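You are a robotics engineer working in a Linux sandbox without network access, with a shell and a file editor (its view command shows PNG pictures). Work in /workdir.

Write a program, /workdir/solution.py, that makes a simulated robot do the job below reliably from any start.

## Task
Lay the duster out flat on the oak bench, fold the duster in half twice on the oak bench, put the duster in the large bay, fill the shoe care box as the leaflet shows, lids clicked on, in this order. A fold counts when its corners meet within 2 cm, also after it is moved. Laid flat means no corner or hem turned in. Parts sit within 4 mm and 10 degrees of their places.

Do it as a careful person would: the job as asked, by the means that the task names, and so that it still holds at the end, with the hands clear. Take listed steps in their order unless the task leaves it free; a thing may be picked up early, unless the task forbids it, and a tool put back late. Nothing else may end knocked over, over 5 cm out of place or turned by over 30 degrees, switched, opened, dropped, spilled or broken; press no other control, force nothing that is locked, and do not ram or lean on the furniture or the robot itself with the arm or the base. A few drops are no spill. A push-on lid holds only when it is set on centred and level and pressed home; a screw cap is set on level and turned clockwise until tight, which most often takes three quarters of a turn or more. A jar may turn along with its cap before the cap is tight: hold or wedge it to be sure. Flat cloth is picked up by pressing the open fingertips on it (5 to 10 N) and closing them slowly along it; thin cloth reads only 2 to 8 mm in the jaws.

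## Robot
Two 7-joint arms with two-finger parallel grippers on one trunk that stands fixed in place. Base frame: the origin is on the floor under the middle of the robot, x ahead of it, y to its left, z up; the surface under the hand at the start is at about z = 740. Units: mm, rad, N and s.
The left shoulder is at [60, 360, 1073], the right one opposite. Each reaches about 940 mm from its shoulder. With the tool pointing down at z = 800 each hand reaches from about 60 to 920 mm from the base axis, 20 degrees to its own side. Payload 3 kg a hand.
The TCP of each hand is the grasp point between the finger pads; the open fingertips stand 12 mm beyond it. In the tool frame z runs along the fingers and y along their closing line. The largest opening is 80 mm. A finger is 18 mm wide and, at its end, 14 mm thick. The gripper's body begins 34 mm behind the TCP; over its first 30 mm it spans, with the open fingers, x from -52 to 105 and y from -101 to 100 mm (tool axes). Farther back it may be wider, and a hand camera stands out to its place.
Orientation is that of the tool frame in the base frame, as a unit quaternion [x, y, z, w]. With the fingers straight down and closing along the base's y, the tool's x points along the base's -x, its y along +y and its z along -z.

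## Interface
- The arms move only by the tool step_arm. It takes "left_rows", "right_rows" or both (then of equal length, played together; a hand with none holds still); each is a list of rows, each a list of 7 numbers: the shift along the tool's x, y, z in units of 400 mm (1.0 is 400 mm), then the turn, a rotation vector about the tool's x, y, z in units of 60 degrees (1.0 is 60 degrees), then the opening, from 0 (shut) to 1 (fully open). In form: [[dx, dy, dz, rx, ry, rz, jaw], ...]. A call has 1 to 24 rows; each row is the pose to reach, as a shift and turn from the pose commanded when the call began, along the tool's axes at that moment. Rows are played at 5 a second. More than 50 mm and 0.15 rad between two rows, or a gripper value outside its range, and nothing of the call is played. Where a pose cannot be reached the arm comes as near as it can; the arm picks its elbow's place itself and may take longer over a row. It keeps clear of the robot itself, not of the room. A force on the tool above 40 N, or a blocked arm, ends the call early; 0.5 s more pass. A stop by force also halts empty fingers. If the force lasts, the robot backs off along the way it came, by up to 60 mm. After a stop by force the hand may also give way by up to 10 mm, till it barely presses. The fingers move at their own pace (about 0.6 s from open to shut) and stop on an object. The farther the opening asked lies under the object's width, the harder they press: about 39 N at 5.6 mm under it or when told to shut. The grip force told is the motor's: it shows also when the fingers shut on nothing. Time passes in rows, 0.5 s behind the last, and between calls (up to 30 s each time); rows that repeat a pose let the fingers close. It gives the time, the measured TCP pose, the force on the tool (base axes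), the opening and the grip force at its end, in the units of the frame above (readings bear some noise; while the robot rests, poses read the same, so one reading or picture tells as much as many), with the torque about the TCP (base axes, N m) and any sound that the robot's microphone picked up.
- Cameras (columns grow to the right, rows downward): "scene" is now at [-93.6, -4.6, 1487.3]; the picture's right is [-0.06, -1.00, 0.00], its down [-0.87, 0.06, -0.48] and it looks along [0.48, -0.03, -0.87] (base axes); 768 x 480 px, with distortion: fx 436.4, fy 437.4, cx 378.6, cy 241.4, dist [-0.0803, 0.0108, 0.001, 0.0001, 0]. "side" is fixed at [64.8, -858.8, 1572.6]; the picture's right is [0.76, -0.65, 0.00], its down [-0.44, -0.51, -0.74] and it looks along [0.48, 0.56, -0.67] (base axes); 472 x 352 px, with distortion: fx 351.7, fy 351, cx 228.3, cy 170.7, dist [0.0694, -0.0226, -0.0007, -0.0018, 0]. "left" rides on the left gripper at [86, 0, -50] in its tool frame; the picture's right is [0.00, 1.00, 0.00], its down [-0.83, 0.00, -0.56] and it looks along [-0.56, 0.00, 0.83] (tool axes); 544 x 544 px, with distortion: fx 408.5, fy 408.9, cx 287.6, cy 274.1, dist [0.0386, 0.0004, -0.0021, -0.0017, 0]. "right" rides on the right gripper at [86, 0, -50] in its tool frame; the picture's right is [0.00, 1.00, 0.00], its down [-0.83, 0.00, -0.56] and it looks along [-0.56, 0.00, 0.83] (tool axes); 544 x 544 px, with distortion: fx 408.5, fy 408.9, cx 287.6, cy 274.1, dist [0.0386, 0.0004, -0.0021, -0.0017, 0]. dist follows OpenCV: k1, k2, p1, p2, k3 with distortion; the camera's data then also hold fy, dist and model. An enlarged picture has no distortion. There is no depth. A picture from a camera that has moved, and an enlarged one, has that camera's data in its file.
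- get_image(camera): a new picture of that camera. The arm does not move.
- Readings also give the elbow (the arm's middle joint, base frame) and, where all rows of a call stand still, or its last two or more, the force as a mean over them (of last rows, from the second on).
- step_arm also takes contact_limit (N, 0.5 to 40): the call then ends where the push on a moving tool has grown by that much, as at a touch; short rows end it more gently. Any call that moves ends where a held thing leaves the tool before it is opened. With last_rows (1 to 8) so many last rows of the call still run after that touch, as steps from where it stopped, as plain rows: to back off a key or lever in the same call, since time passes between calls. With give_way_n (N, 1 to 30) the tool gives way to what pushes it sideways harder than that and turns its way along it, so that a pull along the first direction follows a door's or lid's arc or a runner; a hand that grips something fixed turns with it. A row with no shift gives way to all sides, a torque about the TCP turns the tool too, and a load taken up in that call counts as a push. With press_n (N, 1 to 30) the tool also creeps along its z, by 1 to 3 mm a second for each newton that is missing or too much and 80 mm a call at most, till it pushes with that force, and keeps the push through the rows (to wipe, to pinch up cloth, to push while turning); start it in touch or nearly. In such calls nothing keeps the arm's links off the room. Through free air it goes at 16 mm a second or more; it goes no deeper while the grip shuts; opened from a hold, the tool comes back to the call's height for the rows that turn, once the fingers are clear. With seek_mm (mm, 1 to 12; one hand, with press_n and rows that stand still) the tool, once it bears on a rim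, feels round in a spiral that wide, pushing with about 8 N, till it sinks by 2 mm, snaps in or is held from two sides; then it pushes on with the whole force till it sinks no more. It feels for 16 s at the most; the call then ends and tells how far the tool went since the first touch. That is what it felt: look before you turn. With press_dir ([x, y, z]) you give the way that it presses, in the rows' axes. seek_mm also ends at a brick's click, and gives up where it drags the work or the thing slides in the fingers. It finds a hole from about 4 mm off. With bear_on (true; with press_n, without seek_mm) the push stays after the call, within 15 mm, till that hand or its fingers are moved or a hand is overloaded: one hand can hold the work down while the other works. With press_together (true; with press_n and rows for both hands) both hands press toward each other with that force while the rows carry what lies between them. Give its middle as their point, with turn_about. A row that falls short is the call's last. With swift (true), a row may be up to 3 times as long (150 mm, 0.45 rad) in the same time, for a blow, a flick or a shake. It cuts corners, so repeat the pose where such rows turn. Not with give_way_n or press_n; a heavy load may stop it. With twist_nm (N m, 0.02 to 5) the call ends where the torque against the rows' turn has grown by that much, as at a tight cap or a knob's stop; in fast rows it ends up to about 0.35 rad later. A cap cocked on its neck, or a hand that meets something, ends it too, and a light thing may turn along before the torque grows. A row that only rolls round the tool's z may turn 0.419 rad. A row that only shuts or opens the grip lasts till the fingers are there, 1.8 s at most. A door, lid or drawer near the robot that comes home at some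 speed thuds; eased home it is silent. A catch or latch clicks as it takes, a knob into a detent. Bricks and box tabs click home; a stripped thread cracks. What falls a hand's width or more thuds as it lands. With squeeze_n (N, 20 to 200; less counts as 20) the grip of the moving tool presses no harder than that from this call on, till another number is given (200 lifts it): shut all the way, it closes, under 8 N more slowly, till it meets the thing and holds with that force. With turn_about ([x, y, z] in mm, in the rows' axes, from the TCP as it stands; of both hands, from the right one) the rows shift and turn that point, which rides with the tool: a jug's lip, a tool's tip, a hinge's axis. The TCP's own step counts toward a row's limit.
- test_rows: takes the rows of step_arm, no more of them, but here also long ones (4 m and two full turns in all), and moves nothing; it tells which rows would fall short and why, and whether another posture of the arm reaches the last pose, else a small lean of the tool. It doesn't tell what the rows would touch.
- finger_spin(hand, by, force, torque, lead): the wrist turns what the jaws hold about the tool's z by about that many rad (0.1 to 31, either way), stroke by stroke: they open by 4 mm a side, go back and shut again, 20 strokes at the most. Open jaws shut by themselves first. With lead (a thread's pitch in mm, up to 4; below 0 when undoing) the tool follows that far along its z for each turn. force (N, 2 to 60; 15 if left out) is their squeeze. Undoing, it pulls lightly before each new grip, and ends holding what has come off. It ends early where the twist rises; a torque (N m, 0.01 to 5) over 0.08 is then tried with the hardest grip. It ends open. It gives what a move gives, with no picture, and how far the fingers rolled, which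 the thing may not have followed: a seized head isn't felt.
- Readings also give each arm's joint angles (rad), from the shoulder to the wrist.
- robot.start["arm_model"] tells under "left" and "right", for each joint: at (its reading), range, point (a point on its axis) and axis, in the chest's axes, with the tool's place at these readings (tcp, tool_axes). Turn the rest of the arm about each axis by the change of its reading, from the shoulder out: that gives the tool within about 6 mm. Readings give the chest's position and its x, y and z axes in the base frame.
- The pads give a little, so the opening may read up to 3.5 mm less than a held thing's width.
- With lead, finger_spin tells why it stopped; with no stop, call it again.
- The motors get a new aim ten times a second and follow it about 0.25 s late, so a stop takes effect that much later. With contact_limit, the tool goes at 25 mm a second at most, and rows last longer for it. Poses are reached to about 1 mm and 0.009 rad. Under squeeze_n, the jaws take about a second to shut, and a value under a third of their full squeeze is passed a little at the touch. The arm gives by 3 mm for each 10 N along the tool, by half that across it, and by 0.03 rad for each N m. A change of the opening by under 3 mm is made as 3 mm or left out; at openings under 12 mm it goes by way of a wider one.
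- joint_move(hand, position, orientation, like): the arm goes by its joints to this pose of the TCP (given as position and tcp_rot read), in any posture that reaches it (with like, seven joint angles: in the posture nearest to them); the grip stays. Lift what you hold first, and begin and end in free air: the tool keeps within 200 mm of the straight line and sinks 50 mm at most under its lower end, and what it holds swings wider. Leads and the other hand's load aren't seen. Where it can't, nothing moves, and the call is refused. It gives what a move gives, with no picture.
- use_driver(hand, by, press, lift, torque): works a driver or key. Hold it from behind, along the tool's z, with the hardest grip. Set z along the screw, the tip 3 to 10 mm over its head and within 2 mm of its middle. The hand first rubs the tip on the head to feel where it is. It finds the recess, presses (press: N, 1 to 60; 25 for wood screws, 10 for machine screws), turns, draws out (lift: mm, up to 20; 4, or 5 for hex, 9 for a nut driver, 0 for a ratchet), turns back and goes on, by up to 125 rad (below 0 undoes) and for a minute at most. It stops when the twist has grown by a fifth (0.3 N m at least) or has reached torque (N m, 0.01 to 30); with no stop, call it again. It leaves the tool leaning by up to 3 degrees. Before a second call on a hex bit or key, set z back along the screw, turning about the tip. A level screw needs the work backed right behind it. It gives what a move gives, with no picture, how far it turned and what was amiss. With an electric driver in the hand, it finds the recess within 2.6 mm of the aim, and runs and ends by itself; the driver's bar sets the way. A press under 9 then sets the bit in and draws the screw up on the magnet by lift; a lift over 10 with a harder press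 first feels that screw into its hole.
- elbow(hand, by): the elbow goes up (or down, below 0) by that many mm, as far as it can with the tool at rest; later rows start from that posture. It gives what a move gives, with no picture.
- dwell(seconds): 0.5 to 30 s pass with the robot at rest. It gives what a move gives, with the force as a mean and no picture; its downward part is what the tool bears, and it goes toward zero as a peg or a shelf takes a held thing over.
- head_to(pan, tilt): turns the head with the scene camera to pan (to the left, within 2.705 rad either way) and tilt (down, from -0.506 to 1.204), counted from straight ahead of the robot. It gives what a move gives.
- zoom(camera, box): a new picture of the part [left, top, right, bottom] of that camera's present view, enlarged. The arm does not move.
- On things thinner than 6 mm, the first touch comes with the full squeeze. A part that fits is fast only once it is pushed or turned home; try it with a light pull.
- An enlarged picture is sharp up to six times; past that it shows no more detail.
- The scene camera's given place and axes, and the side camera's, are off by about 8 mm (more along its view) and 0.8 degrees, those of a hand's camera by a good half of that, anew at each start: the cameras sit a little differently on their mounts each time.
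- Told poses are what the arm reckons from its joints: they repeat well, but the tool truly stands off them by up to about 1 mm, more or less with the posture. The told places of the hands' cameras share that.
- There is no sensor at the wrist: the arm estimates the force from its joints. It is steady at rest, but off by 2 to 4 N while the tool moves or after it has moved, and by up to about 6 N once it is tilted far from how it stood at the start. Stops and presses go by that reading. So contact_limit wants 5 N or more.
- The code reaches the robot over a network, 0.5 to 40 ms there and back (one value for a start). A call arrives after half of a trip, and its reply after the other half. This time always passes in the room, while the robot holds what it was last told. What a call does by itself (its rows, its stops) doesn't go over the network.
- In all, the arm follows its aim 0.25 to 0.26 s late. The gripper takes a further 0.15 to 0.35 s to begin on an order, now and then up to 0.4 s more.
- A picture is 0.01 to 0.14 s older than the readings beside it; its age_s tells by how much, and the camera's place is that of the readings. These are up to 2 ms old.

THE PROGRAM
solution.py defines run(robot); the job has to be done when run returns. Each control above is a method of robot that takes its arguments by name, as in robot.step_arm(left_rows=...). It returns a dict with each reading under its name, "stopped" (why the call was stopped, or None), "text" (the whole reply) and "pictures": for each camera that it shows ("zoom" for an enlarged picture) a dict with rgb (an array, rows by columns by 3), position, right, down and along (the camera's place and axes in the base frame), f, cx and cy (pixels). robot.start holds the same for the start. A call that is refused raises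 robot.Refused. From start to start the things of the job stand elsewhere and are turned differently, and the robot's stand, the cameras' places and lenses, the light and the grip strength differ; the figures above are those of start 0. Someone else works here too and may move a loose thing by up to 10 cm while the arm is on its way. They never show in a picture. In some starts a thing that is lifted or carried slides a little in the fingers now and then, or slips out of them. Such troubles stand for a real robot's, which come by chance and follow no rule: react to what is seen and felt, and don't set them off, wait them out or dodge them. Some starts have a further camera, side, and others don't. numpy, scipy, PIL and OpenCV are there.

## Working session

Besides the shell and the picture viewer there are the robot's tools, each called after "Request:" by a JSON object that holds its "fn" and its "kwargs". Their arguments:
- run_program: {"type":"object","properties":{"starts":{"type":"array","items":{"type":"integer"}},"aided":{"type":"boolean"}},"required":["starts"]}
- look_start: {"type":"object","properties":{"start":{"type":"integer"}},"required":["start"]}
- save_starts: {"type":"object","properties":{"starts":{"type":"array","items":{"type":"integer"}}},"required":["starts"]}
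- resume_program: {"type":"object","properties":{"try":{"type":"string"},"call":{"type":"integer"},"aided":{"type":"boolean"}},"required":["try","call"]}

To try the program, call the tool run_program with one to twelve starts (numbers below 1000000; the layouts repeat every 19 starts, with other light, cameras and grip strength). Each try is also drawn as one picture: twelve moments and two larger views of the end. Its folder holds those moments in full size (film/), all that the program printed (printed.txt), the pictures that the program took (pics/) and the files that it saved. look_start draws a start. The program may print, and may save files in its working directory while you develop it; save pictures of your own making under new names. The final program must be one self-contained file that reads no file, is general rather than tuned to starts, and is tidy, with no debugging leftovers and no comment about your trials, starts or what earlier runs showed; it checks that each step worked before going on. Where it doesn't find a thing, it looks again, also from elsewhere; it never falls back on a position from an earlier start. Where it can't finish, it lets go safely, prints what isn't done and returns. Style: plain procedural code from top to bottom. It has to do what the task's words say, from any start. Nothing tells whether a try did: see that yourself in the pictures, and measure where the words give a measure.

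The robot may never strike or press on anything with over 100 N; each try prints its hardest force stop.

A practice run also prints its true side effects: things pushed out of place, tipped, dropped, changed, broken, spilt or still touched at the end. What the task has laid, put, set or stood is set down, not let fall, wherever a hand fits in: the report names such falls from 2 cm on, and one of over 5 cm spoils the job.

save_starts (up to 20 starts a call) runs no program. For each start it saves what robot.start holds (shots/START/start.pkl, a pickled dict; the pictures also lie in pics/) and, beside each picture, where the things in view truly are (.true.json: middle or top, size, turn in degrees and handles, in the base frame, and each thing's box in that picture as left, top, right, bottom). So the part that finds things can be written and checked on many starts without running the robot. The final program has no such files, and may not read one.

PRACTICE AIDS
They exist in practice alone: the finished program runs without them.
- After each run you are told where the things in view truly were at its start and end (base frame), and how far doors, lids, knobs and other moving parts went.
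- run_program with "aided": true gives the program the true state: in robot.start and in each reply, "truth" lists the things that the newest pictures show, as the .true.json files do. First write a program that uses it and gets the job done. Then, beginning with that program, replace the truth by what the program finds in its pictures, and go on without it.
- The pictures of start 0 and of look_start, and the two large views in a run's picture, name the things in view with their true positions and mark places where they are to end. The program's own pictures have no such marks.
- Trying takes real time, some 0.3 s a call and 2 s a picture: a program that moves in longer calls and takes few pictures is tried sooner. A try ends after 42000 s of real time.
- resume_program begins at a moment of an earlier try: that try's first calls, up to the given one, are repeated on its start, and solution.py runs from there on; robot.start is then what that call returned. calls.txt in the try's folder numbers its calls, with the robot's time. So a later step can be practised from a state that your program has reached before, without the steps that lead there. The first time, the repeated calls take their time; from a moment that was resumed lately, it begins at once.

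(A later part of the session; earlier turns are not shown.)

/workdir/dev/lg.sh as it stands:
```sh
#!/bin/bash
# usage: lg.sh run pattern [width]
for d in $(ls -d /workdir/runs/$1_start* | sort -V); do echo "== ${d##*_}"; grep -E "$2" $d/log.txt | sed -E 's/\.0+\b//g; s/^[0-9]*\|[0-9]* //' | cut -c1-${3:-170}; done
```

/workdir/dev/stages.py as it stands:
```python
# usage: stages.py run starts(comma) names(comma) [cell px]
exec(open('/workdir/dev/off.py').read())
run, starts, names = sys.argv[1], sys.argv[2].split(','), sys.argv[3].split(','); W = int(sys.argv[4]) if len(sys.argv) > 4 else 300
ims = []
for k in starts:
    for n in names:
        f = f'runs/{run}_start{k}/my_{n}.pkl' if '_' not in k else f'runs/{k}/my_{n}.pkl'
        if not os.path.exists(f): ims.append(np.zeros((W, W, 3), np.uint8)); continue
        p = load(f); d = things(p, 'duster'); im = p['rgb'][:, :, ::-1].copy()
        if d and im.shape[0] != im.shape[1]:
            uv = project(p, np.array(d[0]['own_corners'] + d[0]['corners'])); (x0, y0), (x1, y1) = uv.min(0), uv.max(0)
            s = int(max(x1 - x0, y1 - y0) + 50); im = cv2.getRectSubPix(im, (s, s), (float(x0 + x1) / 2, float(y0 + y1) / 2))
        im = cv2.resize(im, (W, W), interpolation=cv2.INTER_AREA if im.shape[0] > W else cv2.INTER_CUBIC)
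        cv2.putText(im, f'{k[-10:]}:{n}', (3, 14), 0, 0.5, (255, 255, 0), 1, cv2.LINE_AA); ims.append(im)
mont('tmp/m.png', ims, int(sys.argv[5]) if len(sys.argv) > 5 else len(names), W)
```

Request:
{"fn": "run_program", "kwargs": {"starts": [0,2,3,6,9,12,13,15], "aided": true}}

```text
start 0: the program ran to its end; ended at 153 s after 78 calls; force stops 0; side effects: none; picture: runs/037_start0/film.png
truly, at the start (base frame, mm): duster middle [439.0, -38.0, 758.0], its own corners [[504.0, -127.0, 757.0], [449.0, -74.0, 741.0], [364.0, -21.0, 741.0], [402.0, -136.0, 746.0]], 27% lying open; oak bench top [645.0, -62.0, 740.0], turned -90.0 degrees; large bay top [488.0, -406.0, 748.0], turned -96.0 degrees; shoe care box middle [550.0, -412.0, 758.0], turned -96.0 degrees; polish tin middle [471.0, 247.0, 755.0], turned -94.0 degrees; polish tin middle [482.0, 397.0, 755.0], turned -94.0 degrees; polish tin middle [476.0, 322.0, 755.0], turned -94.0 degrees; polish dauber middle [692.0, 326.0, 790.0], turned -94.0 degrees; polish dauber middle [697.0, 386.0, 790.0], turned -94.0 degrees; shining brush middle [631.0, 270.0, 763.0], turned -94.0 degrees; polish lid middle [561.0, 316.0, 750.0], turned -94.0 degrees; polish lid middle [555.0, 241.0, 750.0], turned -94.0 degrees; polish lid middle [567.0, 390.0, 750.0], turned -94.0 degrees; polish tray middle [576.0, 315.0, 756.0], turned -94.0 degrees; shoe care leaflet middle [775.0, -62.0, 873.0], turned -90.0 degrees
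truly, at the end (base frame, mm): duster middle [490.0, -401.0, 753.0], its own corners [[584.0, -366.0, 763.0], [558.0, -340.0, 749.0], [559.0, -331.0, 749.0], [567.0, -335.0, 750.0]], 28% lying open; oak bench top [645.0, -62.0, 740.0], turned -90.0 degrees; large bay top [488.0, -406.0, 748.0], turned -96.0 degrees; shoe care box middle [550.0, -412.0, 758.0], turned -96.0 degrees; polish tin middle [471.0, 247.0, 755.0], turned -94.0 degrees; polish tin middle [482.0, 397.0, 755.0], turned -94.0 degrees; polish tin middle [476.0, 322.0, 755.0], turned -94.0 degrees; polish dauber middle [692.0, 326.0, 790.0], turned -94.0 degrees; polish dauber middle [697.0, 386.0, 790.0], turned -94.0 degrees; shining brush middle [631.0, 270.0, 763.0], turned -94.0 degrees; polish lid middle [561.0, 316.0, 750.0], turned -94.0 degrees; polish lid middle [555.0, 241.0, 750.0], turned -94.0 degrees; polish lid middle [567.0, 390.0, 750.0], turned -94.0 degrees; polish tray middle [576.0, 315.0, 756.0], turned -94.0 degrees; yellow t-shirt middle [742.0, 549.0, 772.0], its own corners (two of the hem, then the upper outer ends) [[821.0, 553.0, 741.0], [749.0, 545.0, 741.0], [693.0, 648.0, 741.0], [796.0, 472.0, 741.0]], the middle of its top edge [658.0, 572.0, 745.0], 20% lying open

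start 2: the program ran to its end; ended at 136 s after 77 calls; force stops 0; side effects: none; picture: runs/037_start2/film.png
truly, at the start (base frame, mm): duster middle [539.0, 62.0, 758.0], its own corners [[604.0, -27.0, 757.0], [549.0, 26.0, 741.0], [464.0, 79.0, 741.0], [502.0, -36.0, 746.0]], 27% lying open; oak bench top [745.0, 38.0, 740.0], turned -90.0 degrees; large bay top [617.0, -260.0, 748.0], turned -98.0 degrees; shoe care box middle [679.0, -268.0, 758.0], turned -98.0 degrees; polish tin middle [560.0, 293.0, 755.0], turned -90.0 degrees; polish tin middle [560.0, 443.0, 755.0], turned -90.0 degrees; polish tin middle [560.0, 368.0, 755.0], turned -90.0 degrees; polish dauber middle [775.0, 388.0, 790.0], turned -90.0 degrees; polish dauber middle [775.0, 448.0, 790.0], turned -90.0 degrees; shining brush middle [718.0, 328.0, 763.0], turned -90.0 degrees; polish lid middle [645.0, 368.0, 750.0], turned -90.0 degrees; polish lid middle [645.0, 293.0, 750.0], turned -90.0 degrees; polish lid middle [645.0, 443.0, 750.0], turned -90.0 degrees; shoe care leaflet middle [875.0, 38.0, 873.0], turned -90.0 degrees
truly, at the end (base frame, mm): duster middle [618.0, -252.0, 756.0], its own corners [[699.0, -191.0, 766.0], [716.0, -203.0, 765.0], [643.0, -153.0, 773.0], [600.0, -277.0, 753.0]], 30% lying open; oak bench top [745.0, 38.0, 740.0], turned -90.0 degrees; large bay top [617.0, -260.0, 748.0], turned -97.0 degrees; shoe care box middle [679.0, -268.0, 758.0], turned -97.0 degrees; polish tin middle [560.0, 293.0, 755.0], turned -90.0 degrees; polish tin middle [560.0, 443.0, 755.0], turned -90.0 degrees; polish tin middle [560.0, 368.0, 755.0], turned -90.0 degrees; polish dauber middle [775.0, 388.0, 790.0], turned -90.0 degrees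; polish dauber middle [775.0, 448.0, 790.0], turned -90.0 degrees; shining brush middle [718.0, 328.0, 763.0], turned -90.0 degrees; polish lid middle [645.0, 368.0, 750.0], turned -90.0 degrees; polish lid middle [645.0, 293.0, 750.0], turned -90.0 degrees; polish lid middle [645.0, 443.0, 750.0], turned -90.0 degrees; polish tray middle [660.0, 368.0, 756.0], turned -90.0 degrees; yellow t-shirt middle [842.0, 649.0, 772.0], its own corners (two of the hem, then the upper outer ends) [[921.0, 653.0, 741.0], [849.0, 645.0, 741.0], [793.0, 748.0, 741.0], [896.0, 572.0, 741.0]], the middle of its top edge [758.0, 672.0, 745.0], 20% lying open

start 3: the program ran to its end; ended at 67 s after 39 calls; force stops 0; side effects: none; picture: runs/037_start3/film.png
truly, at the start (base frame, mm): duster middle [539.0, -38.0, 758.0], its own corners [[604.0, -127.0, 757.0], [549.0, -74.0, 741.0], [464.0, -21.0, 741.0], [502.0, -136.0, 746.0]], 27% lying open; oak bench top [745.0, -62.0, 740.0], turned -90.0 degrees; large bay top [568.0, -354.0, 748.0], turned -105.0 degrees; shoe care box middle [629.0, -370.0, 758.0], turned -105.0 degrees; polish tin middle [574.0, 218.0, 755.0], turned -91.0 degrees; polish tin middle [576.0, 368.0, 755.0], turned -91.0 degrees; polish tin middle [575.0, 293.0, 755.0], turned -91.0 degrees; polish dauber middle [790.0, 310.0, 790.0], turned -91.0 degrees; polish dauber middle [791.0, 370.0, 790.0], turned -91.0 degrees; shining brush middle [733.0, 251.0, 763.0], turned -91.0 degrees; polish lid middle [660.0, 292.0, 750.0], turned -91.0 degrees; polish lid middle [659.0, 217.0, 750.0], turned -91.0 degrees; polish lid middle [661.0, 367.0, 750.0], turned -91.0 degrees; polish tray middle [675.0, 292.0, 756.0], turned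 -91.0 degrees; shoe care leaflet middle [875.0, -62.0, 873.0], turned -90.0 degrees
truly, at the end (base frame, mm): duster middle [543.0, -90.0, 743.0], its own corners [[681.0, -124.0, 751.0], [397.0, -110.0, 745.0], [391.0, -143.0, 745.0], [681.0, -169.0, 741.0]], 47% lying open; oak bench top [745.0, -62.0, 740.0], turned -90.0 degrees; large bay top [568.0, -354.0, 748.0], turned -105.0 degrees; shoe care box middle [629.0, -370.0, 758.0], turned -105.0 degrees; polish tin middle [574.0, 218.0, 755.0], turned -91.0 degrees; polish tin middle [576.0, 368.0, 755.0], turned -91.0 degrees; polish tin middle [575.0, 293.0, 755.0], turned -91.0 degrees; polish dauber middle [790.0, 310.0, 790.0], turned -91.0 degrees; polish dauber middle [791.0, 370.0, 790.0], turned -91.0 degrees; shining brush middle [733.0, 251.0, 763.0], turned -91.0 degrees; polish lid middle [660.0, 292.0, 750.0], turned -91.0 degrees; polish lid middle [659.0, 217.0, 750.0], turned -91.0 degrees; polish lid middle [661.0, 367.0, 750.0], turned -91.0 degrees; shoe care leaflet middle [875.0, -62.0, 873.0], turned -90.0 degrees

start 6: the program ran to its end; ended at 140 s after 78 calls; force stops 0; side effects: none; picture: runs/037_start6/film.png
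truly, at the start (base frame, mm): duster middle [439.0, 12.0, 758.0], its own corners [[504.0, -77.0, 757.0], [449.0, -24.0, 741.0], [364.0, 29.0, 741.0], [402.0, -86.0, 746.0]], 27% lying open; oak bench top [645.0, -12.0, 740.0], turned -90.0 degrees; large bay top [481.0, -314.0, 748.0], turned -121.0 degrees; shoe care box middle [535.0, -346.0, 758.0], turned -121.0 degrees; polish tin middle [474.0, 269.0, 755.0], turned -90.0 degrees; polish tin middle [473.0, 419.0, 755.0], turned -90.0 degrees; polish tin middle [473.0, 344.0, 755.0], turned -90.0 degrees; polish dauber middle [688.0, 366.0, 790.0], turned -90.0 degrees; polish dauber middle [688.0, 426.0, 790.0], turned -90.0 degrees; shining brush middle [632.0, 305.0, 763.0], turned -90.0 degrees; polish lid middle [558.0, 344.0, 750.0], turned -90.0 degrees; polish lid middle [559.0, 269.0, 750.0], turned -90.0 degrees; polish lid middle [558.0, 419.0, 750.0], turned -90.0 degrees; polish tray middle [573.0, 345.0, 756.0], turned -90.0 degrees; shoe care leaflet middle [775.0, -12.0, 873.0], turned -90.0 degrees
truly, at the end (base frame, mm): duster middle [491.0, -303.0, 753.0], its own corners [[586.0, -296.0, 764.0], [579.0, -271.0, 749.0], [579.0, -260.0, 750.0], [569.0, -282.0, 752.0]], 28% lying open; oak bench top [645.0, -12.0, 740.0], turned -90.0 degrees; large bay top [481.0, -314.0, 748.0], turned -121.0 degrees; shoe care box middle [535.0, -346.0, 758.0], turned -121.0 degrees; polish tin middle [474.0, 269.0, 755.0], turned -90.0 degrees; polish tin middle [473.0, 419.0, 755.0], turned -90.0 degrees; polish tin middle [473.0, 344.0, 755.0], turned -90.0 degrees; polish dauber middle [688.0, 366.0, 790.0], turned -90.0 degrees; polish dauber middle [688.0, 426.0, 790.0], turned -90.0 degrees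; shining brush middle [632.0, 305.0, 763.0], turned -90.0 degrees; polish lid middle [558.0, 344.0, 750.0], turned -90.0 degrees; polish lid middle [559.0, 269.0, 750.0], turned -90.0 degrees; polish lid middle [558.0, 419.0, 750.0], turned -90.0 degrees; polish tray middle [573.0, 345.0, 756.0], turned -90.0 degrees; yellow t-shirt middle [742.0, 599.0, 772.0], its own corners (two of the hem, then the upper outer ends) [[821.0, 603.0, 741.0], [749.0, 595.0, 741.0], [693.0, 698.0, 741.0], [796.0, 522.0, 741.0]], the middle of its top edge [658.0, 622.0, 745.0], 20% lying open

start 9: the program ran to its end; ended at 155 s after 77 calls; force stops 1, the hardest at 40 N; side effects: none; picture: runs/037_start9/film.png
truly, at the start (base frame, mm): duster middle [489.0, 62.0, 758.0], its own corners [[554.0, -27.0, 757.0], [499.0, 26.0, 741.0], [414.0, 79.0, 741.0], [452.0, -36.0, 746.0]], 27% lying open; oak bench top [695.0, 38.0, 740.0], turned -90.0 degrees; large bay top [555.0, -264.0, 748.0], turned -121.0 degrees; shoe care box middle [609.0, -296.0, 758.0], turned -121.0 degrees; polish tin middle [538.0, 334.0, 755.0], turned -93.0 degrees; polish tin middle [546.0, 484.0, 755.0], turned -93.0 degrees; polish tin middle [542.0, 409.0, 755.0], turned -93.0 degrees; polish dauber middle [758.0, 418.0, 790.0], turned -93.0 degrees; polish dauber middle [761.0, 478.0, 790.0], turned -93.0 degrees; shining brush middle [698.0, 361.0, 763.0], turned -93.0 degrees; polish lid middle [627.0, 405.0, 750.0], turned -93.0 degrees; polish lid middle [623.0, 330.0, 750.0], turned -93.0 degrees; polish lid middle [631.0, 480.0, 750.0], turned -93.0 degrees; polish tray middle [642.0, 404.0, 756.0], turned -93.0 degrees; shoe care leaflet middle [835.0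, 43.0, 873.0], turned -90.0 degrees
truly, at the end (base frame, mm): duster middle [640.0, -93.0, 745.0], its own corners [[740.0, -84.0, 749.0], [732.0, -84.0, 741.0], [733.0, -76.0, 741.0], [733.0, -72.0, 741.0]], 27% lying open; oak bench top [695.0, 38.0, 740.0], turned -90.0 degrees; large bay top [558.0, -257.0, 748.0], turned -122.0 degrees; shoe care box middle [610.0, -290.0, 758.0], turned -122.0 degrees; polish tin middle [538.0, 334.0, 755.0], turned -93.0 degrees; polish tin middle [546.0, 484.0, 755.0], turned -93.0 degrees; polish tin middle [542.0, 409.0, 755.0], turned -93.0 degrees; polish dauber middle [758.0, 418.0, 790.0], turned -93.0 degrees; polish dauber middle [761.0, 478.0, 790.0], turned -93.0 degrees; shining brush middle [698.0, 361.0, 763.0], turned -93.0 degrees; polish lid middle [627.0, 405.0, 750.0], turned -93.0 degrees; polish lid middle [623.0, 330.0, 750.0], turned -93.0 degrees; polish lid middle [631.0, 480.0, 750.0], turned -93.0 degrees; polish tray middle [642.0, 404.0, 756.0], turned -93.0 degrees; yellow t-shirt middle [792.0, 649.0, 772.0], its own corners (two of the hem, then the upper outer ends) [[871.0, 653.0, 741.0], [799.0, 645.0, 741.0], [743.0, 748.0, 741.0], [846.0, 572.0, 741.0]], the middle of its top edge [708.0, 672.0, 745.0], 20% lying open

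start 12: the program ran to its end; ended at 146 s after 77 calls; force stops 0; side effects: none; picture: runs/037_start12/film.png
truly, at the start (base frame, mm): duster middle [439.0, -138.0, 758.0], its own corners [[504.0, -227.0, 757.0], [449.0, -174.0, 741.0], [364.0, -121.0, 741.0], [402.0, -236.0, 746.0]], 27% lying open; oak bench top [645.0, -162.0, 740.0], turned -90.0 degrees; large bay top [458.0, -450.0, 748.0], turned -115.0 degrees; shoe care box middle [515.0, -475.0, 758.0], turned -115.0 degrees; polish tin middle [458.0, 122.0, 755.0], turned -94.0 degrees; polish tin middle [469.0, 272.0, 755.0], turned -94.0 degrees; polish tin middle [464.0, 197.0, 755.0], turned -94.0 degrees; polish dauber middle [680.0, 201.0, 790.0], turned -94.0 degrees; polish dauber middle [684.0, 261.0, 790.0], turned -94.0 degrees; shining brush middle [618.0, 145.0, 763.0], turned -94.0 degrees; polish lid middle [549.0, 190.0, 750.0], turned -94.0 degrees; polish lid middle [543.0, 116.0, 750.0], turned -94.0 degrees; polish lid middle [554.0, 265.0, 750.0], turned -94.0 degrees; shoe care leaflet middle [788.0, -174.0, 873.0], turned -92.0 degrees; polish tray middle [563.0, 189.0, 756.0], turned -94.0 degrees
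truly, at the end (base frame, mm): duster middle [450.0, -447.0, 754.0], its own corners [[544.0, -411.0, 759.0], [530.0, -404.0, 749.0], [532.0, -400.0, 750.0], [534.0, -396.0, 749.0]], 26% lying open; oak bench top [645.0, -162.0, 740.0], turned -90.0 degrees; large bay top [458.0, -450.0, 748.0], turned -115.0 degrees; shoe care box middle [515.0, -475.0, 758.0], turned -115.0 degrees; polish tin middle [458.0, 122.0, 755.0], turned -94.0 degrees; polish tin middle [469.0, 272.0, 755.0], turned -94.0 degrees; polish tin middle [464.0, 197.0, 755.0], turned -94.0 degrees; polish dauber middle [680.0, 201.0, 790.0], turned -94.0 degrees; polish dauber middle [684.0, 261.0, 790.0], turned -94.0 degrees; shining brush middle [618.0, 145.0, 763.0], turned -94.0 degrees; polish lid middle [549.0, 190.0, 750.0], turned -94.0 degrees; polish lid middle [543.0, 116.0, 750.0], turned -94.0 degrees; polish lid middle [554.0, 265.0, 750.0], turned -94.0 degrees; polish tray middle [563.0, 189.0, 756.0], turned -94.0 degrees; yellow t-shirt middle [742.0, 449.0, 772.0], its own corners (two of the hem, then the upper outer ends) [[821.0, 453.0, 741.0], [749.0, 445.0, 741.0], [693.0, 548.0, 741.0], [797.0, 372.0, 741.0]], the middle of its top edge [658.0, 472.0, 745.0], 20% lying open; shoe care leaflet middle [788.0, -174.0, 873.0], turned -92.0 degrees

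start 13: the program ran to its end; ended at 149 s after 79 calls; force stops 0; side effects: none; picture: runs/037_start13/film.png
truly, at the start (base frame, mm): duster middle [489.0, -38.0, 758.0], its own corners [[554.0, -127.0, 757.0], [499.0, -74.0, 741.0], [414.0, -21.0, 741.0], [452.0, -136.0, 746.0]], 27% lying open; oak bench top [695.0, -62.0, 740.0], turned -90.0 degrees; large bay top [545.0, -414.0, 748.0], turned -86.0 degrees; shoe care box middle [607.0, -409.0, 758.0], turned -86.0 degrees; polish tin middle [508.0, 211.0, 755.0], turned -93.0 degrees; polish tin middle [515.0, 360.0, 755.0], turned -93.0 degrees; polish tin middle [511.0, 285.0, 755.0], turned -93.0 degrees; polish dauber middle [727.0, 296.0, 790.0], turned -93.0 degrees; polish dauber middle [730.0, 356.0, 790.0], turned -93.0 degrees; shining brush middle [667.0, 238.0, 763.0], turned -93.0 degrees; polish lid middle [596.0, 282.0, 750.0], turned -93.0 degrees; polish lid middle [593.0, 207.0, 750.0], turned -93.0 degrees; polish lid middle [600.0, 357.0, 750.0], turned -93.0 degrees; polish tray middle [611.0, 281.0, 756.0], turned -93.0 degrees; shoe care leaflet middle [825.0, -62.0, 873.0], turned -90.0 degrees
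truly, at the end (base frame, mm): duster middle [545.0, -408.0, 752.0], its own corners [[619.0, -347.0, 755.0], [604.0, -333.0, 749.0], [595.0, -319.0, 749.0], [591.0, -321.0, 751.0]], 28% lying open; oak bench top [695.0, -62.0, 740.0], turned -90.0 degrees; large bay top [545.0, -414.0, 748.0], turned -86.0 degrees; shoe care box middle [607.0, -409.0, 758.0], turned -86.0 degrees; polish tin middle [508.0, 211.0, 755.0], turned -93.0 degrees; polish tin middle [515.0, 360.0, 755.0], turned -93.0 degrees; polish tin middle [511.0, 285.0, 755.0], turned -93.0 degrees; polish dauber middle [727.0, 296.0, 790.0], turned -93.0 degrees; polish dauber middle [730.0, 356.0, 790.0], turned -93.0 degrees; shining brush middle [667.0, 238.0, 763.0], turned -93.0 degrees; polish lid middle [596.0, 282.0, 750.0], turned -93.0 degrees; polish lid middle [593.0, 207.0, 750.0], turned -93.0 degrees; polish lid middle [600.0, 357.0, 750.0], turned -93.0 degrees; polish tray middle [611.0, 281.0, 756.0], turned -93.0 degrees; yellow t-shirt middle [792.0, 549.0, 772.0], its own corners (two of the hem, then the upper outer ends) [[871.0, 553.0, 741.0], [799.0, 545.0, 741.0], [743.0, 647.0, 741.0], [847.0, 472.0, 741.0]], the middle of its top edge [708.0, 571.0, 745.0], 20% lying open

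start 15: the program ran to its end; ended at 159 s after 79 calls; force stops 1, the hardest at 40 N; side effects: none; picture: runs/037_start15/film.png
truly, at the start (base frame, mm): duster middle [589.0, 12.0, 758.0], its own corners [[654.0, -77.0, 757.0], [599.0, -23.0, 741.0], [514.0, 29.0, 741.0], [552.0, -86.0, 746.0]], 27% lying open; oak bench top [795.0, -12.0, 740.0], turned -90.0 degrees; large bay top [605.0, -251.0, 748.0], turned -112.0 degrees; shoe care box middle [664.0, -274.0, 758.0], turned -112.0 degrees; polish tin middle [608.0, 295.0, 755.0], turned -98.0 degrees; polish tin middle [629.0, 443.0, 755.0], turned -98.0 degrees; polish tin middle [619.0, 369.0, 755.0], turned -98.0 degrees; polish dauber middle [835.0, 359.0, 790.0], turned -98.0 degrees; polish dauber middle [843.0, 418.0, 790.0], turned -98.0 degrees; shining brush middle [770.0, 307.0, 763.0], turned -98.0 degrees; polish lid middle [703.0, 357.0, 750.0], turned -98.0 degrees; polish lid middle [692.0, 283.0, 750.0], turned -98.0 degrees; polish lid middle [713.0, 431.0, 750.0], turned -98.0 degrees; polish tray middle [718.0, 355.0, 756.0], turned -98.0 degrees
truly, at the end (base frame, mm): duster middle [608.0, -247.0, 752.0], its own corners [[699.0, -217.0, 764.0], [693.0, -199.0, 749.0], [694.0, -199.0, 751.0], [693.0, -199.0, 753.0]], 27% lying open; oak bench top [795.0, -12.0, 740.0], turned -90.0 degrees; large bay top [605.0, -251.0, 748.0], turned -112.0 degrees; shoe care box middle [664.0, -274.0, 758.0], turned -112.0 degrees; polish tin middle [608.0, 295.0, 755.0], turned -98.0 degrees; polish tin middle [629.0, 443.0, 755.0], turned -98.0 degrees; polish tin middle [619.0, 369.0, 755.0], turned -98.0 degrees; polish dauber middle [835.0, 359.0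, 790.0], turned -98.0 degrees; polish dauber middle [843.0, 418.0, 790.0], turned -98.0 degrees; shining brush middle [770.0, 307.0, 763.0], turned -98.0 degrees; polish lid middle [703.0, 357.0, 750.0], turned -98.0 degrees; polish lid middle [692.0, 283.0, 750.0], turned -98.0 degrees; polish lid middle [713.0, 431.0, 750.0], turned -98.0 degrees; polish tray middle [718.0, 355.0, 756.0], turned -98.0 degrees; yellow t-shirt middle [892.0, 599.0, 772.0], its own corners (two of the hem, then the upper outer ends) [[971.0, 604.0, 741.0], [899.0, 595.0, 741.0], [843.0, 698.0, 741.0], [946.0, 522.0, 741.0]], the middle of its top edge [808.0, 622.0, 745.0], 20% lying open
```

```bash
cd /workdir; dev/lg.sh 037 "VARIANT|IRON|ERR1|ERR2|creep|hang|SLID|END |TEXT|Error|Stuck|DRAG" 190; python3 dev/stages.py 037 0,2,3,6,9,12,13,15 b,f,i,s,m 230
```

```text
== start0
VARIANT d 18 lift 105
IRON after [[-1,3,1],[0,11,-8]] 749 0.98 [21.1,-16.7]
ERR1 [4,4,16] [5,6,12]
creep left [544.5,1.2,755] F [2.9,0.20,8.3] open 6.1 25
creep right [545.3,-102.4,755.3] F [0.60,0.50,6.9] open 4.1 14.1
DRAG [[-23,-4,-10],[-27,4,5],[6,1,0],[7,1,0]]
hang True [4.1,3.4]
ERR2 xy 15 3d 15 [[-8,-9,8],[-13,5,4],[-12,-4,0]] tcp [-21.6,18.2,52.6]
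ERR2 xy 19 3d 19 [[-4,-10,5],[-6,9,3],[-12,-4,0]]
SLID [-2.5,-0.61,0] -0.51 change [[0,-1,1],[-1,-1,0],[0,0,0]]
  TEXT stopped in row 15 (right hand): the held thing left the tool; the commanded pose is now the measured one
creep right [503.5,-240.1,755.3] F [1.3,-2.6,7.2] open 9.5 38.7
DRAG [[8,-9,1],[12,-8,0],[7,-8,0],[9,-7,0]]
END A 105 xy 43 3d 45 [[-32,-29,14],[-3,-8,1],[-9,0,0]] change [[-28,-19,9],[3,-17,-2],[3,4,0]] at [[-68,-67],[64,-71],[70,78],[-83,72]]
END real 1208.6
== start2
VARIANT d 15 lift 125
IRON after [[-1,3,0],[-5,10,-7]] 748 0.99 [29.4,-10.3]
ERR1 [5,0,15] [1,9,12]
creep left [643,31.4,754] F [-0.40,0.10,7.5] open 7.4 37.2
creep right [654.5,-74.5,755.8] F [1.8,-0.20,7.3] open 8 39.7
DRAG [[-33,-2,15],[-24,0,1],[3,4,0],[3,4,0]]
hang True [3.2,7.7]
ERR2 xy 151 3d 151 [[-9,-97,9],[-119,7,7],[-40,-99,0]] tcp [-36,-79.8,52.6]
ERR2 xy 151 3d 151 [[-9,-97,9],[-119,7,7],[-40,-99,0]]
SLID [-9.1,-6.6,0] -14 change [[-2,-1,0],[-2,0,-1],[-3,1,0]]
creep right [623.2,-99,755.9] F [-1.2,-2,6.7] open 4 8.3
DRAG [[11,-6,-2],[6,22,-5],[11,-3,0],[25,14,0]]
END A 125 xy 138 3d 138 [[-30,-61,-7],[-129,25,-20],[-39,-79,-8]] change [[-34,36,-16],[-10,33,-27],[-12,24,-8]] at [[-77,-40],[89,-64],[89,69],[-73,95]]
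END real 1045.2
== start3
VARIANT d 18 lift 145
IRON after [[-3,3,0],[-2,10,-7]] 748 0.99 [29.1,-14.4]
  TEXT left hand out of reach, approached as far as the arm can: row 2 (row 2: the arm would meet the other arm; short by 36 mm and 0 rad)
ERR1 [0,45,10] [6,33,0]
  TEXT left hand out of reach, approached as far as the arm can: row 1 (row 1: the arm would meet the other arm; short by 22 mm and 0.122 rad)
  TEXT left hand out of reach, approached as far as the arm can: row 1 (row 1: the arm would meet the other arm; short by 14 mm and 0.07 rad)
    creep(t, u, w, 758, ratio=ratio); c1 = corners('g', 200); note('DRAG', (c1 - c)[K].round().astype(int))
  File "solution.py", line 1012, in creep
END real 504.8
== start6
VARIANT d 15 lift 125
IRON after [[-2,5,4],[0,13,-7]] 748 0.99 [24.8,-13.4]
ERR1 [-1,-1,18] [1,9,12]
creep left [538.2,30.6,754.9] F [2.4,-0.90,7.6] open 3 34
creep right [545.9,-76.1,755.3] F [2.7,-0.80,6.7] open 4.6 33.5
DRAG [[-27,6,0],[-28,3,0],[6,1,-1],[5,1,0]]
hang True [3,4.2]
ERR2 xy 16 3d 21 [[-5,-10,18],[-16,-3,2],[-10,-4,-1]] tcp [-22.7,8.3,52.1]
ERR2 xy 25 3d 25 [[-1,-16,6],[-21,-1,3],[-9,-4,0]]
SLID [-1.2,0.60,0] 0.97 change [[-3,5,17],[-2,1,0],[0,0,0]]
  TEXT stopped in row 13 (right hand): the held thing left the tool; the commanded pose is now the measured one
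creep right [569.1,-171.2,755.1] F [-0.30,-3.1,5.8] open 10.9 30.9
DRAG [[3,-12,5],[1,-6,1],[1,-4,0],[0,-4,0]]
END A 125 xy 37 3d 39 [[-27,-25,14],[-24,-3,2],[-9,-6,-1]] change [[-26,-9,8],[-3,-2,-1],[0,-2,-1]] at [[-68,-62],[71,-58],[55,96],[-83,77]]
END real 1087.6
== start9
VARIANT d 18 lift 125
IRON after [[-2,2,1],[-5,10,-8]] 750 0.99 [23.8,-19.6]
ERR1 [1,-1,16] [-2,8,13]
creep left [589.1,26.7,755] F [1.9,1.7,5.2] open 3.8 6.6
creep right [596.1,-75.9,756.5] F [-0.70,-1.8,6.7] open 4.2 42.1
DRAG [[-22,-4,-10],[-28,2,0],[4,4,0],[3,3,0]]
hang True [3.5,4.2]
ERR2 xy 9 3d 22 [[-6,-7,20],[-9,1,3],[-8,-5,-1]] tcp [-21.7,15.4,51.7]
ERR2 xy 14 3d 15 [[-3,-10,5],[2,3,0],[-8,-4,0]]
SLID [-21.4,-5.2,0] -7.2 change [[1,0,3],[1,-1,0],[1,0,0]]
  TEXT stopped in row 4 (right hand): the force on the tool passed its limit at 40 N (the readings are from after the stop); the commanded pose is now the measured one
creep right [615.6,-125.8,767.3] F [-0.60,-1,0.90] open 0 32.7
DRAG [[0,0,0],[0,0,0],[0,0,0],[0,0,0]]
END A 125 xy 14 3d 16 [[-3,-10,8],[3,2,0],[-7,-3,0]] change [[0,0,3],[1,-1,0],[1,1,0]] at [[-101,126],[46,111],[65,249],[-72,273]]
END real 1116.9
== start12
VARIANT d 15 lift 145
IRON after [[-2,4,4],[-1,14,-7]] 748 0.99 [22.4,-12.4]
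ERR1 [-1,-1,16] [3,6,11]
creep left [537.8,-117.4,755] F [3.1,0.90,7.1] open 4.1 8.4
creep right [546.3,-225.6,755.4] F [-0.60,0.20,7.2] open 4.2 40.6
DRAG [[-22,-7,-11],[-28,3,0],[6,3,0],[5,1,0]]
hang True [3.6,4.2]
ERR2 xy 12 3d 23 [[-1,-10,20],[-4,2,3],[-11,-4,0]] tcp [-20.6,12.6,52.6]
ERR2 xy 21 3d 21 [[4,-12,8],[9,1,0],[-11,-5,0]]
SLID [0.55,1.5,0] -0.18 change [[-1,0,1],[0,1,0],[0,0,0]]
creep right [528.4,-300.9,755.3] F [-1,-0.60,7] open 8.2 22.4
DRAG [[1,-5,0],[3,-4,0],[0,-3,0],[1,-3,0]]
END A 145 xy 18 3d 21 [[-5,-16,9],[4,0,-1],[-4,0,-1]] change [[-9,-4,1],[-5,-1,-1],[7,5,-1]] at [[-65,-80],[64,-71],[61,70],[-78,66]]
END real 1160.4
== start13
VARIANT d 18 lift 125
IRON after [[-2,4,1],[0,12,-8]] 749 0.99 [21.8,-16]
ERR1 [0,-5,16] [1,3,12]
creep left [588.7,-31.8,754.9] F [-1.1,-0.50,7.3] open 5 7.1
creep right [593.9,-134.4,755.8] F [-2.8,0.80,7.1] open 4 42.7
DRAG [[-22,-3,-11],[-28,4,0],[7,5,0],[6,3,1]]
hang True [2.8,4]
ERR2 xy 15 3d 16 [[0,-8,10],[-4,4,2],[-13,-7,0]] tcp [-22.4,15.1,52.1]
ERR2 xy 19 3d 19 [[4,-8,4],[2,4,0],[-13,-8,0]]
SLID [1.1,-1.2,0] -0.86 change [[0,0,0],[0,1,0],[0,2,0]]
  TEXT stopped in row 15 (right hand): the held thing left the tool; the commanded pose is now the measured one
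  TEXT stopped in row 3 (right hand): the held thing left the tool; the commanded pose is now the measured one
creep right [537.4,-257.4,755.6] F [-4.6,-2.7,7.6] open 10.5 32.4
DRAG [[6,-4,4],[7,1,0],[5,2,0],[6,2,0]]
END A 125 xy 38 3d 38 [[-30,-22,6],[-2,4,2],[-15,-8,0]] change [[-34,-14,2],[-4,0,2],[-2,0,0]] at [[-82,68],[-66,-76],[70,-70],[56,90]]
END real 1167.7
== start15
VARIANT d 15 lift 105
IRON after [[-2,4,0],[2,14,-6]] 748 0.99 [33.7,-7.6]
  TEXT left hand out of reach, approached as far as the arm can: row 5 (row 5: the arm is stretched; short by 8 mm and 0 rad)
ERR1 [-1,1,17] [2,10,14]
creep left [699.3,42.2,754.4] F [2.6,-0.60,6.8] open 3.8 11.6
creep right [704.7,-64.7,755.8] F [-0.40,-1.2,6.6] open 4 11.1
DRAG [[-17,-10,-11],[-29,1,0],[5,5,0],[4,1,1]]
hang True [3.6,4]
ERR2 xy 15 3d 18 [[1,-11,12],[1,3,3],[-11,-6,0]] tcp [-21.7,16.1,52]
ERR2 xy 16 3d 17 [[2,-10,9],[3,3,1],[-11,-5,0]]
SLID [-18.3,2.7,0] -13.7 change [[1,0,0],[0,-1,0],[0,0,0]]
  TEXT stopped in row 4 (right hand): the force on the tool passed its limit at 40 N (the readings are from after the stop); the commanded pose is now the measured one
  TEXT stopped in row 17 (right hand): the held thing left the tool; the commanded pose is now the measured one
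creep right [638.9,-91.5,755.9] F [-0.50,-0.90,7.8] open 7.3 19
DRAG [[2,2,5],[7,10,0],[6,10,0],[6,11,0]]
END A 105 xy 19 3d 24 [[-15,-11,13],[0,1,2],[0,1,-2]] change [[-17,-1,4],[-3,-2,1],[11,6,-2]] at [[-63,-78],[72,-65],[61,80],[-86,65]]
END real 1172.2
```

View /workdir/tmp/m.png

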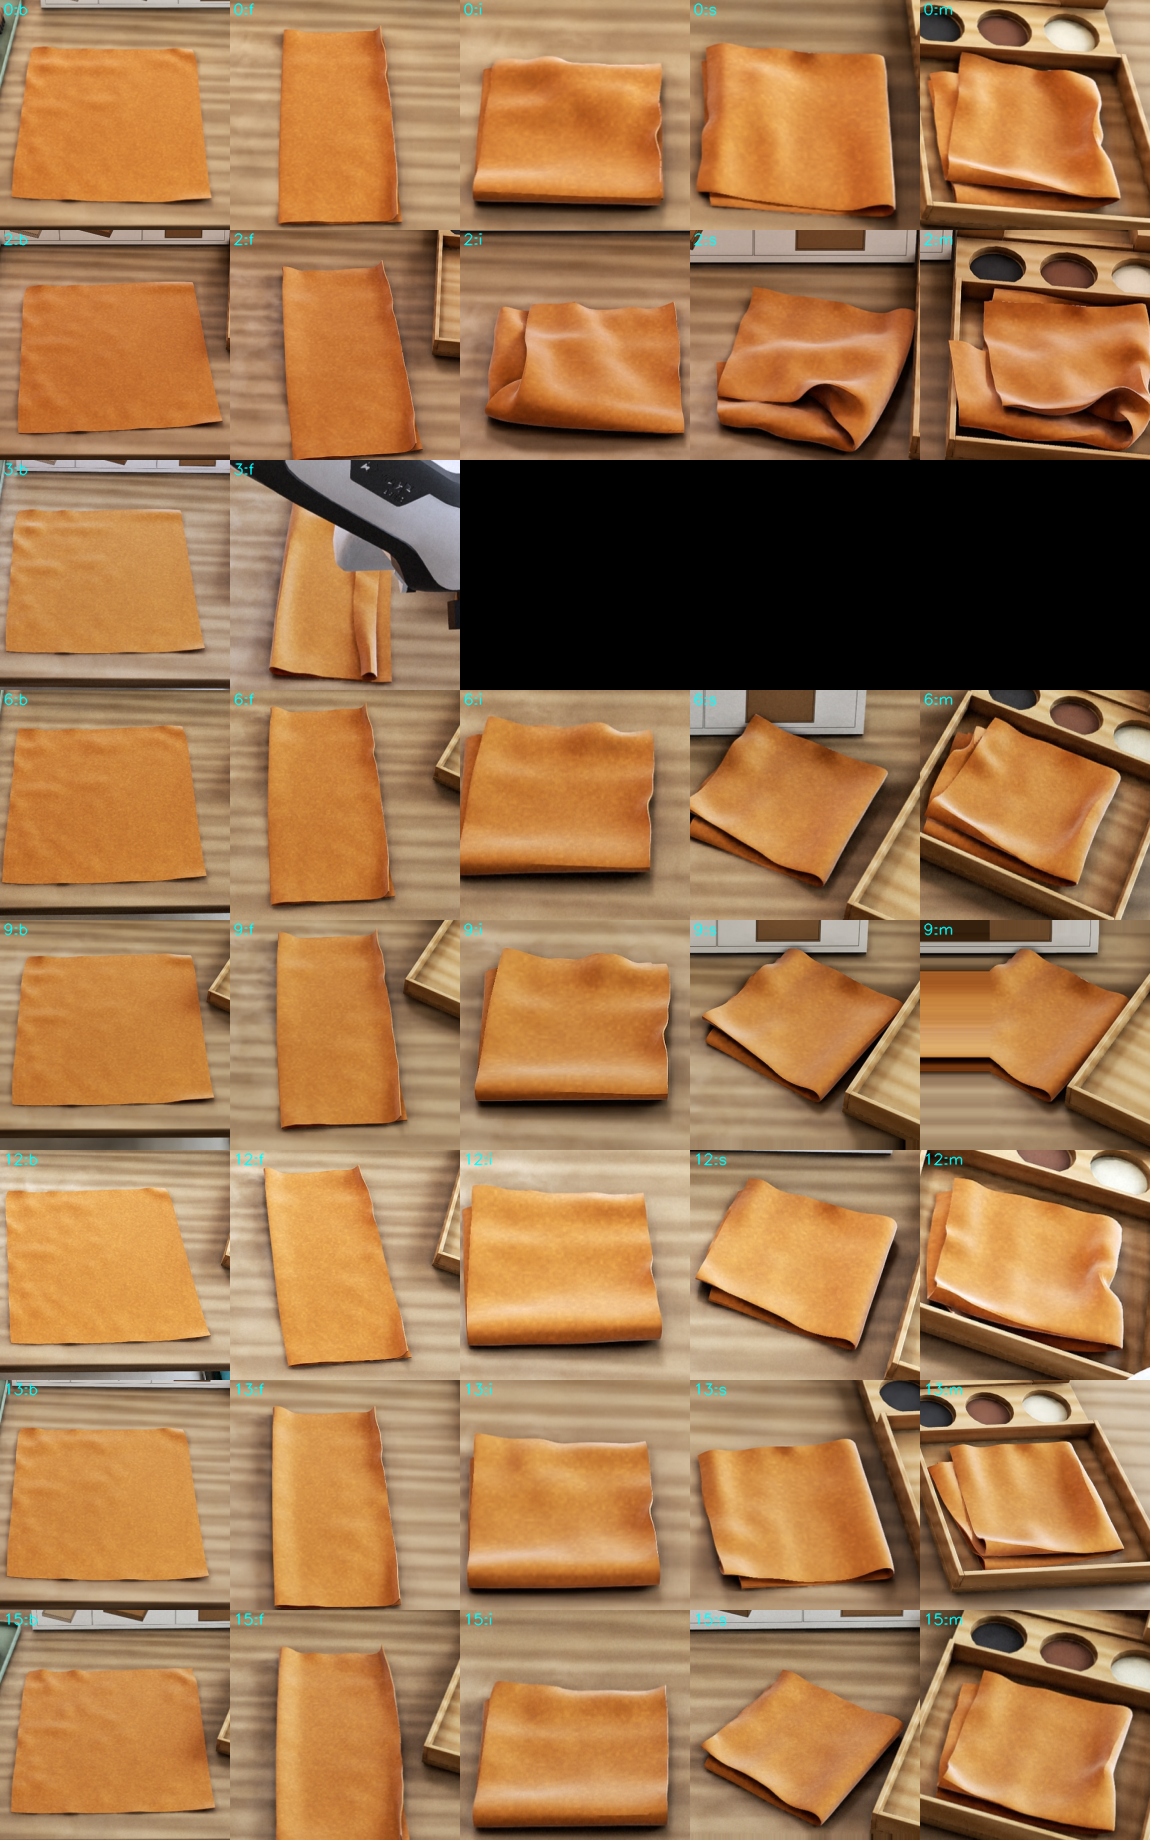

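```bash
cd /workdir
python3 dev/stages.py 037 0,6,13,12,15 j,j1,l,m1 400; dev/lg.sh 037 "CLOTH (s|j|l|m) |held" 190
```

```text
== start0
free True {'right': [[-8, -78, 741], [3, -74, 741]]} held {'right': '[3.6,-20,-9.1]'}
CLOTH s [[591,-139,747],[584,-146,741],[581,-134,741],[572,-140,744]] 0.26 758
  TEXT stopped in row 15 (right hand): the held thing left the tool; the commanded pose is now the measured one
CLOTH j [[599,-148,748],[591,-154,741],[590,-141,741],[584,-148,744]] 0.23 770
CLOTH l [[593,-299,763],[566,-286,743],[567,-270,741],[573,-273,744]] 0.20 853
held 3.2
CLOTH m [[584,-366,763],[558,-340,749],[559,-331,749],[567,-335,750]] 0.28 774
== start2
free True {'right': [[7, -65, 742], [46, 32, 741]]} held {'right': '[3.7,30.6,-46.9]'}
CLOTH s [[738,-12,750],[729,-43,741],[646,23,741],[608,-92,747]] 0.32 779
CLOTH j [[749,-18,748],[740,-46,741],[671,37,741],[614,-70,742]] 0.29 774
CLOTH l [[713,-139,754],[728,-152,755],[646,-98,741],[614,-189,825]] 0.21 868
held 3.5
CLOTH m [[699,-191,766],[716,-203,765],[643,-153,773],[600,-277,753]] 0.30 787
== start3
== start6
free True {'right': [[-3, -74, 741], [6, -71, 743]]} held {'right': '[0.50,-10.2,-6.4]'}
CLOTH s [[688,-113,764],[679,-114,741],[680,-104,741],[669,-124,744]] 0.27 764
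  TEXT stopped in row 13 (right hand): the held thing left the tool; the commanded pose is now the measured one
CLOTH j [[691,-125,769],[680,-118,741],[680,-108,741],[670,-130,745]] 0.24 769
CLOTH l [[613,-241,763],[600,-233,741],[601,-220,741],[592,-238,757]] 0.19 865
held 10.6
CLOTH m [[586,-296,764],[579,-271,749],[579,-260,750],[569,-282,752]] 0.28 770
== start9
free True {'right': [[5, -79, 741], [12, -75, 741]]} held {'right': '[4.9,-18.7,-11.5]'}
CLOTH s [[740,-84,749],[732,-84,741],[733,-76,741],[733,-72,741]] 0.27 757
CLOTH j [[740,-84,749],[732,-84,741],[733,-76,741],[733,-72,741]] 0.27 760
CLOTH l [[740,-84,749],[732,-84,741],[733,-76,741],[733,-72,741]] 0.27 760
held 0
CLOTH m [[740,-84,749],[732,-84,741],[733,-76,741],[733,-72,741]] 0.27 760
== start12
free True {'right': [[-1, -70, 741], [9, -65, 741]]} held {'right': '[2.7,-14.5,-12.9]'}
CLOTH s [[646,-230,750],[634,-240,741],[634,-228,741],[636,-219,741]] 0.27 761
CLOTH j [[647,-235,750],[634,-243,741],[635,-231,741],[639,-223,741]] 0.24 764
CLOTH l [[557,-362,769],[545,-365,759],[545,-360,754],[543,-357,752]] 0.15 890
held 4.1
CLOTH m [[544,-411,759],[530,-404,749],[532,-400,750],[534,-396,749]] 0.26 777
== start13
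free True {'right': [[4, -63, 741], [17, -56, 741]]} held {'right': '[3.9,-18.3,-12.7]'}
CLOTH s [[600,-131,745],[599,-148,741],[592,-135,741],[587,-133,741]] 0.27 759
  TEXT stopped in row 15 (right hand): the held thing left the tool; the commanded pose is now the measured one
  TEXT stopped in row 3 (right hand): the held thing left the tool; the commanded pose is now the measured one
CLOTH j [[606,-135,749],[604,-146,741],[598,-133,741],[594,-132,741]] 0.25 767
CLOTH l [[611,-281,762],[599,-282,741],[590,-263,741],[585,-262,742]] 0.19 867
held 10.2
CLOTH m [[619,-347,755],[604,-333,749],[595,-319,749],[591,-321,751]] 0.28 774
== start15
free True {'right': [[2, -70, 741], [13, -65, 747]]} held {'right': '[5.9,-18.9,-11.6]'}
CLOTH s [[767,-42,750],[755,-50,741],[757,-38,741],[757,-34,742]] 0.27 758
  TEXT stopped in row 17 (right hand): the held thing left the tool; the commanded pose is now the measured one
CLOTH j [[769,-40,755],[761,-40,741],[763,-27,741],[764,-24,742]] 0.25 775
CLOTH l [[731,-152,760],[721,-149,741],[724,-144,741],[722,-143,743]] 0.18 862
held 3.6
CLOTH m [[699,-217,764],[693,-199,749],[694,-199,751],[693,-199,753]] 0.27 772
```

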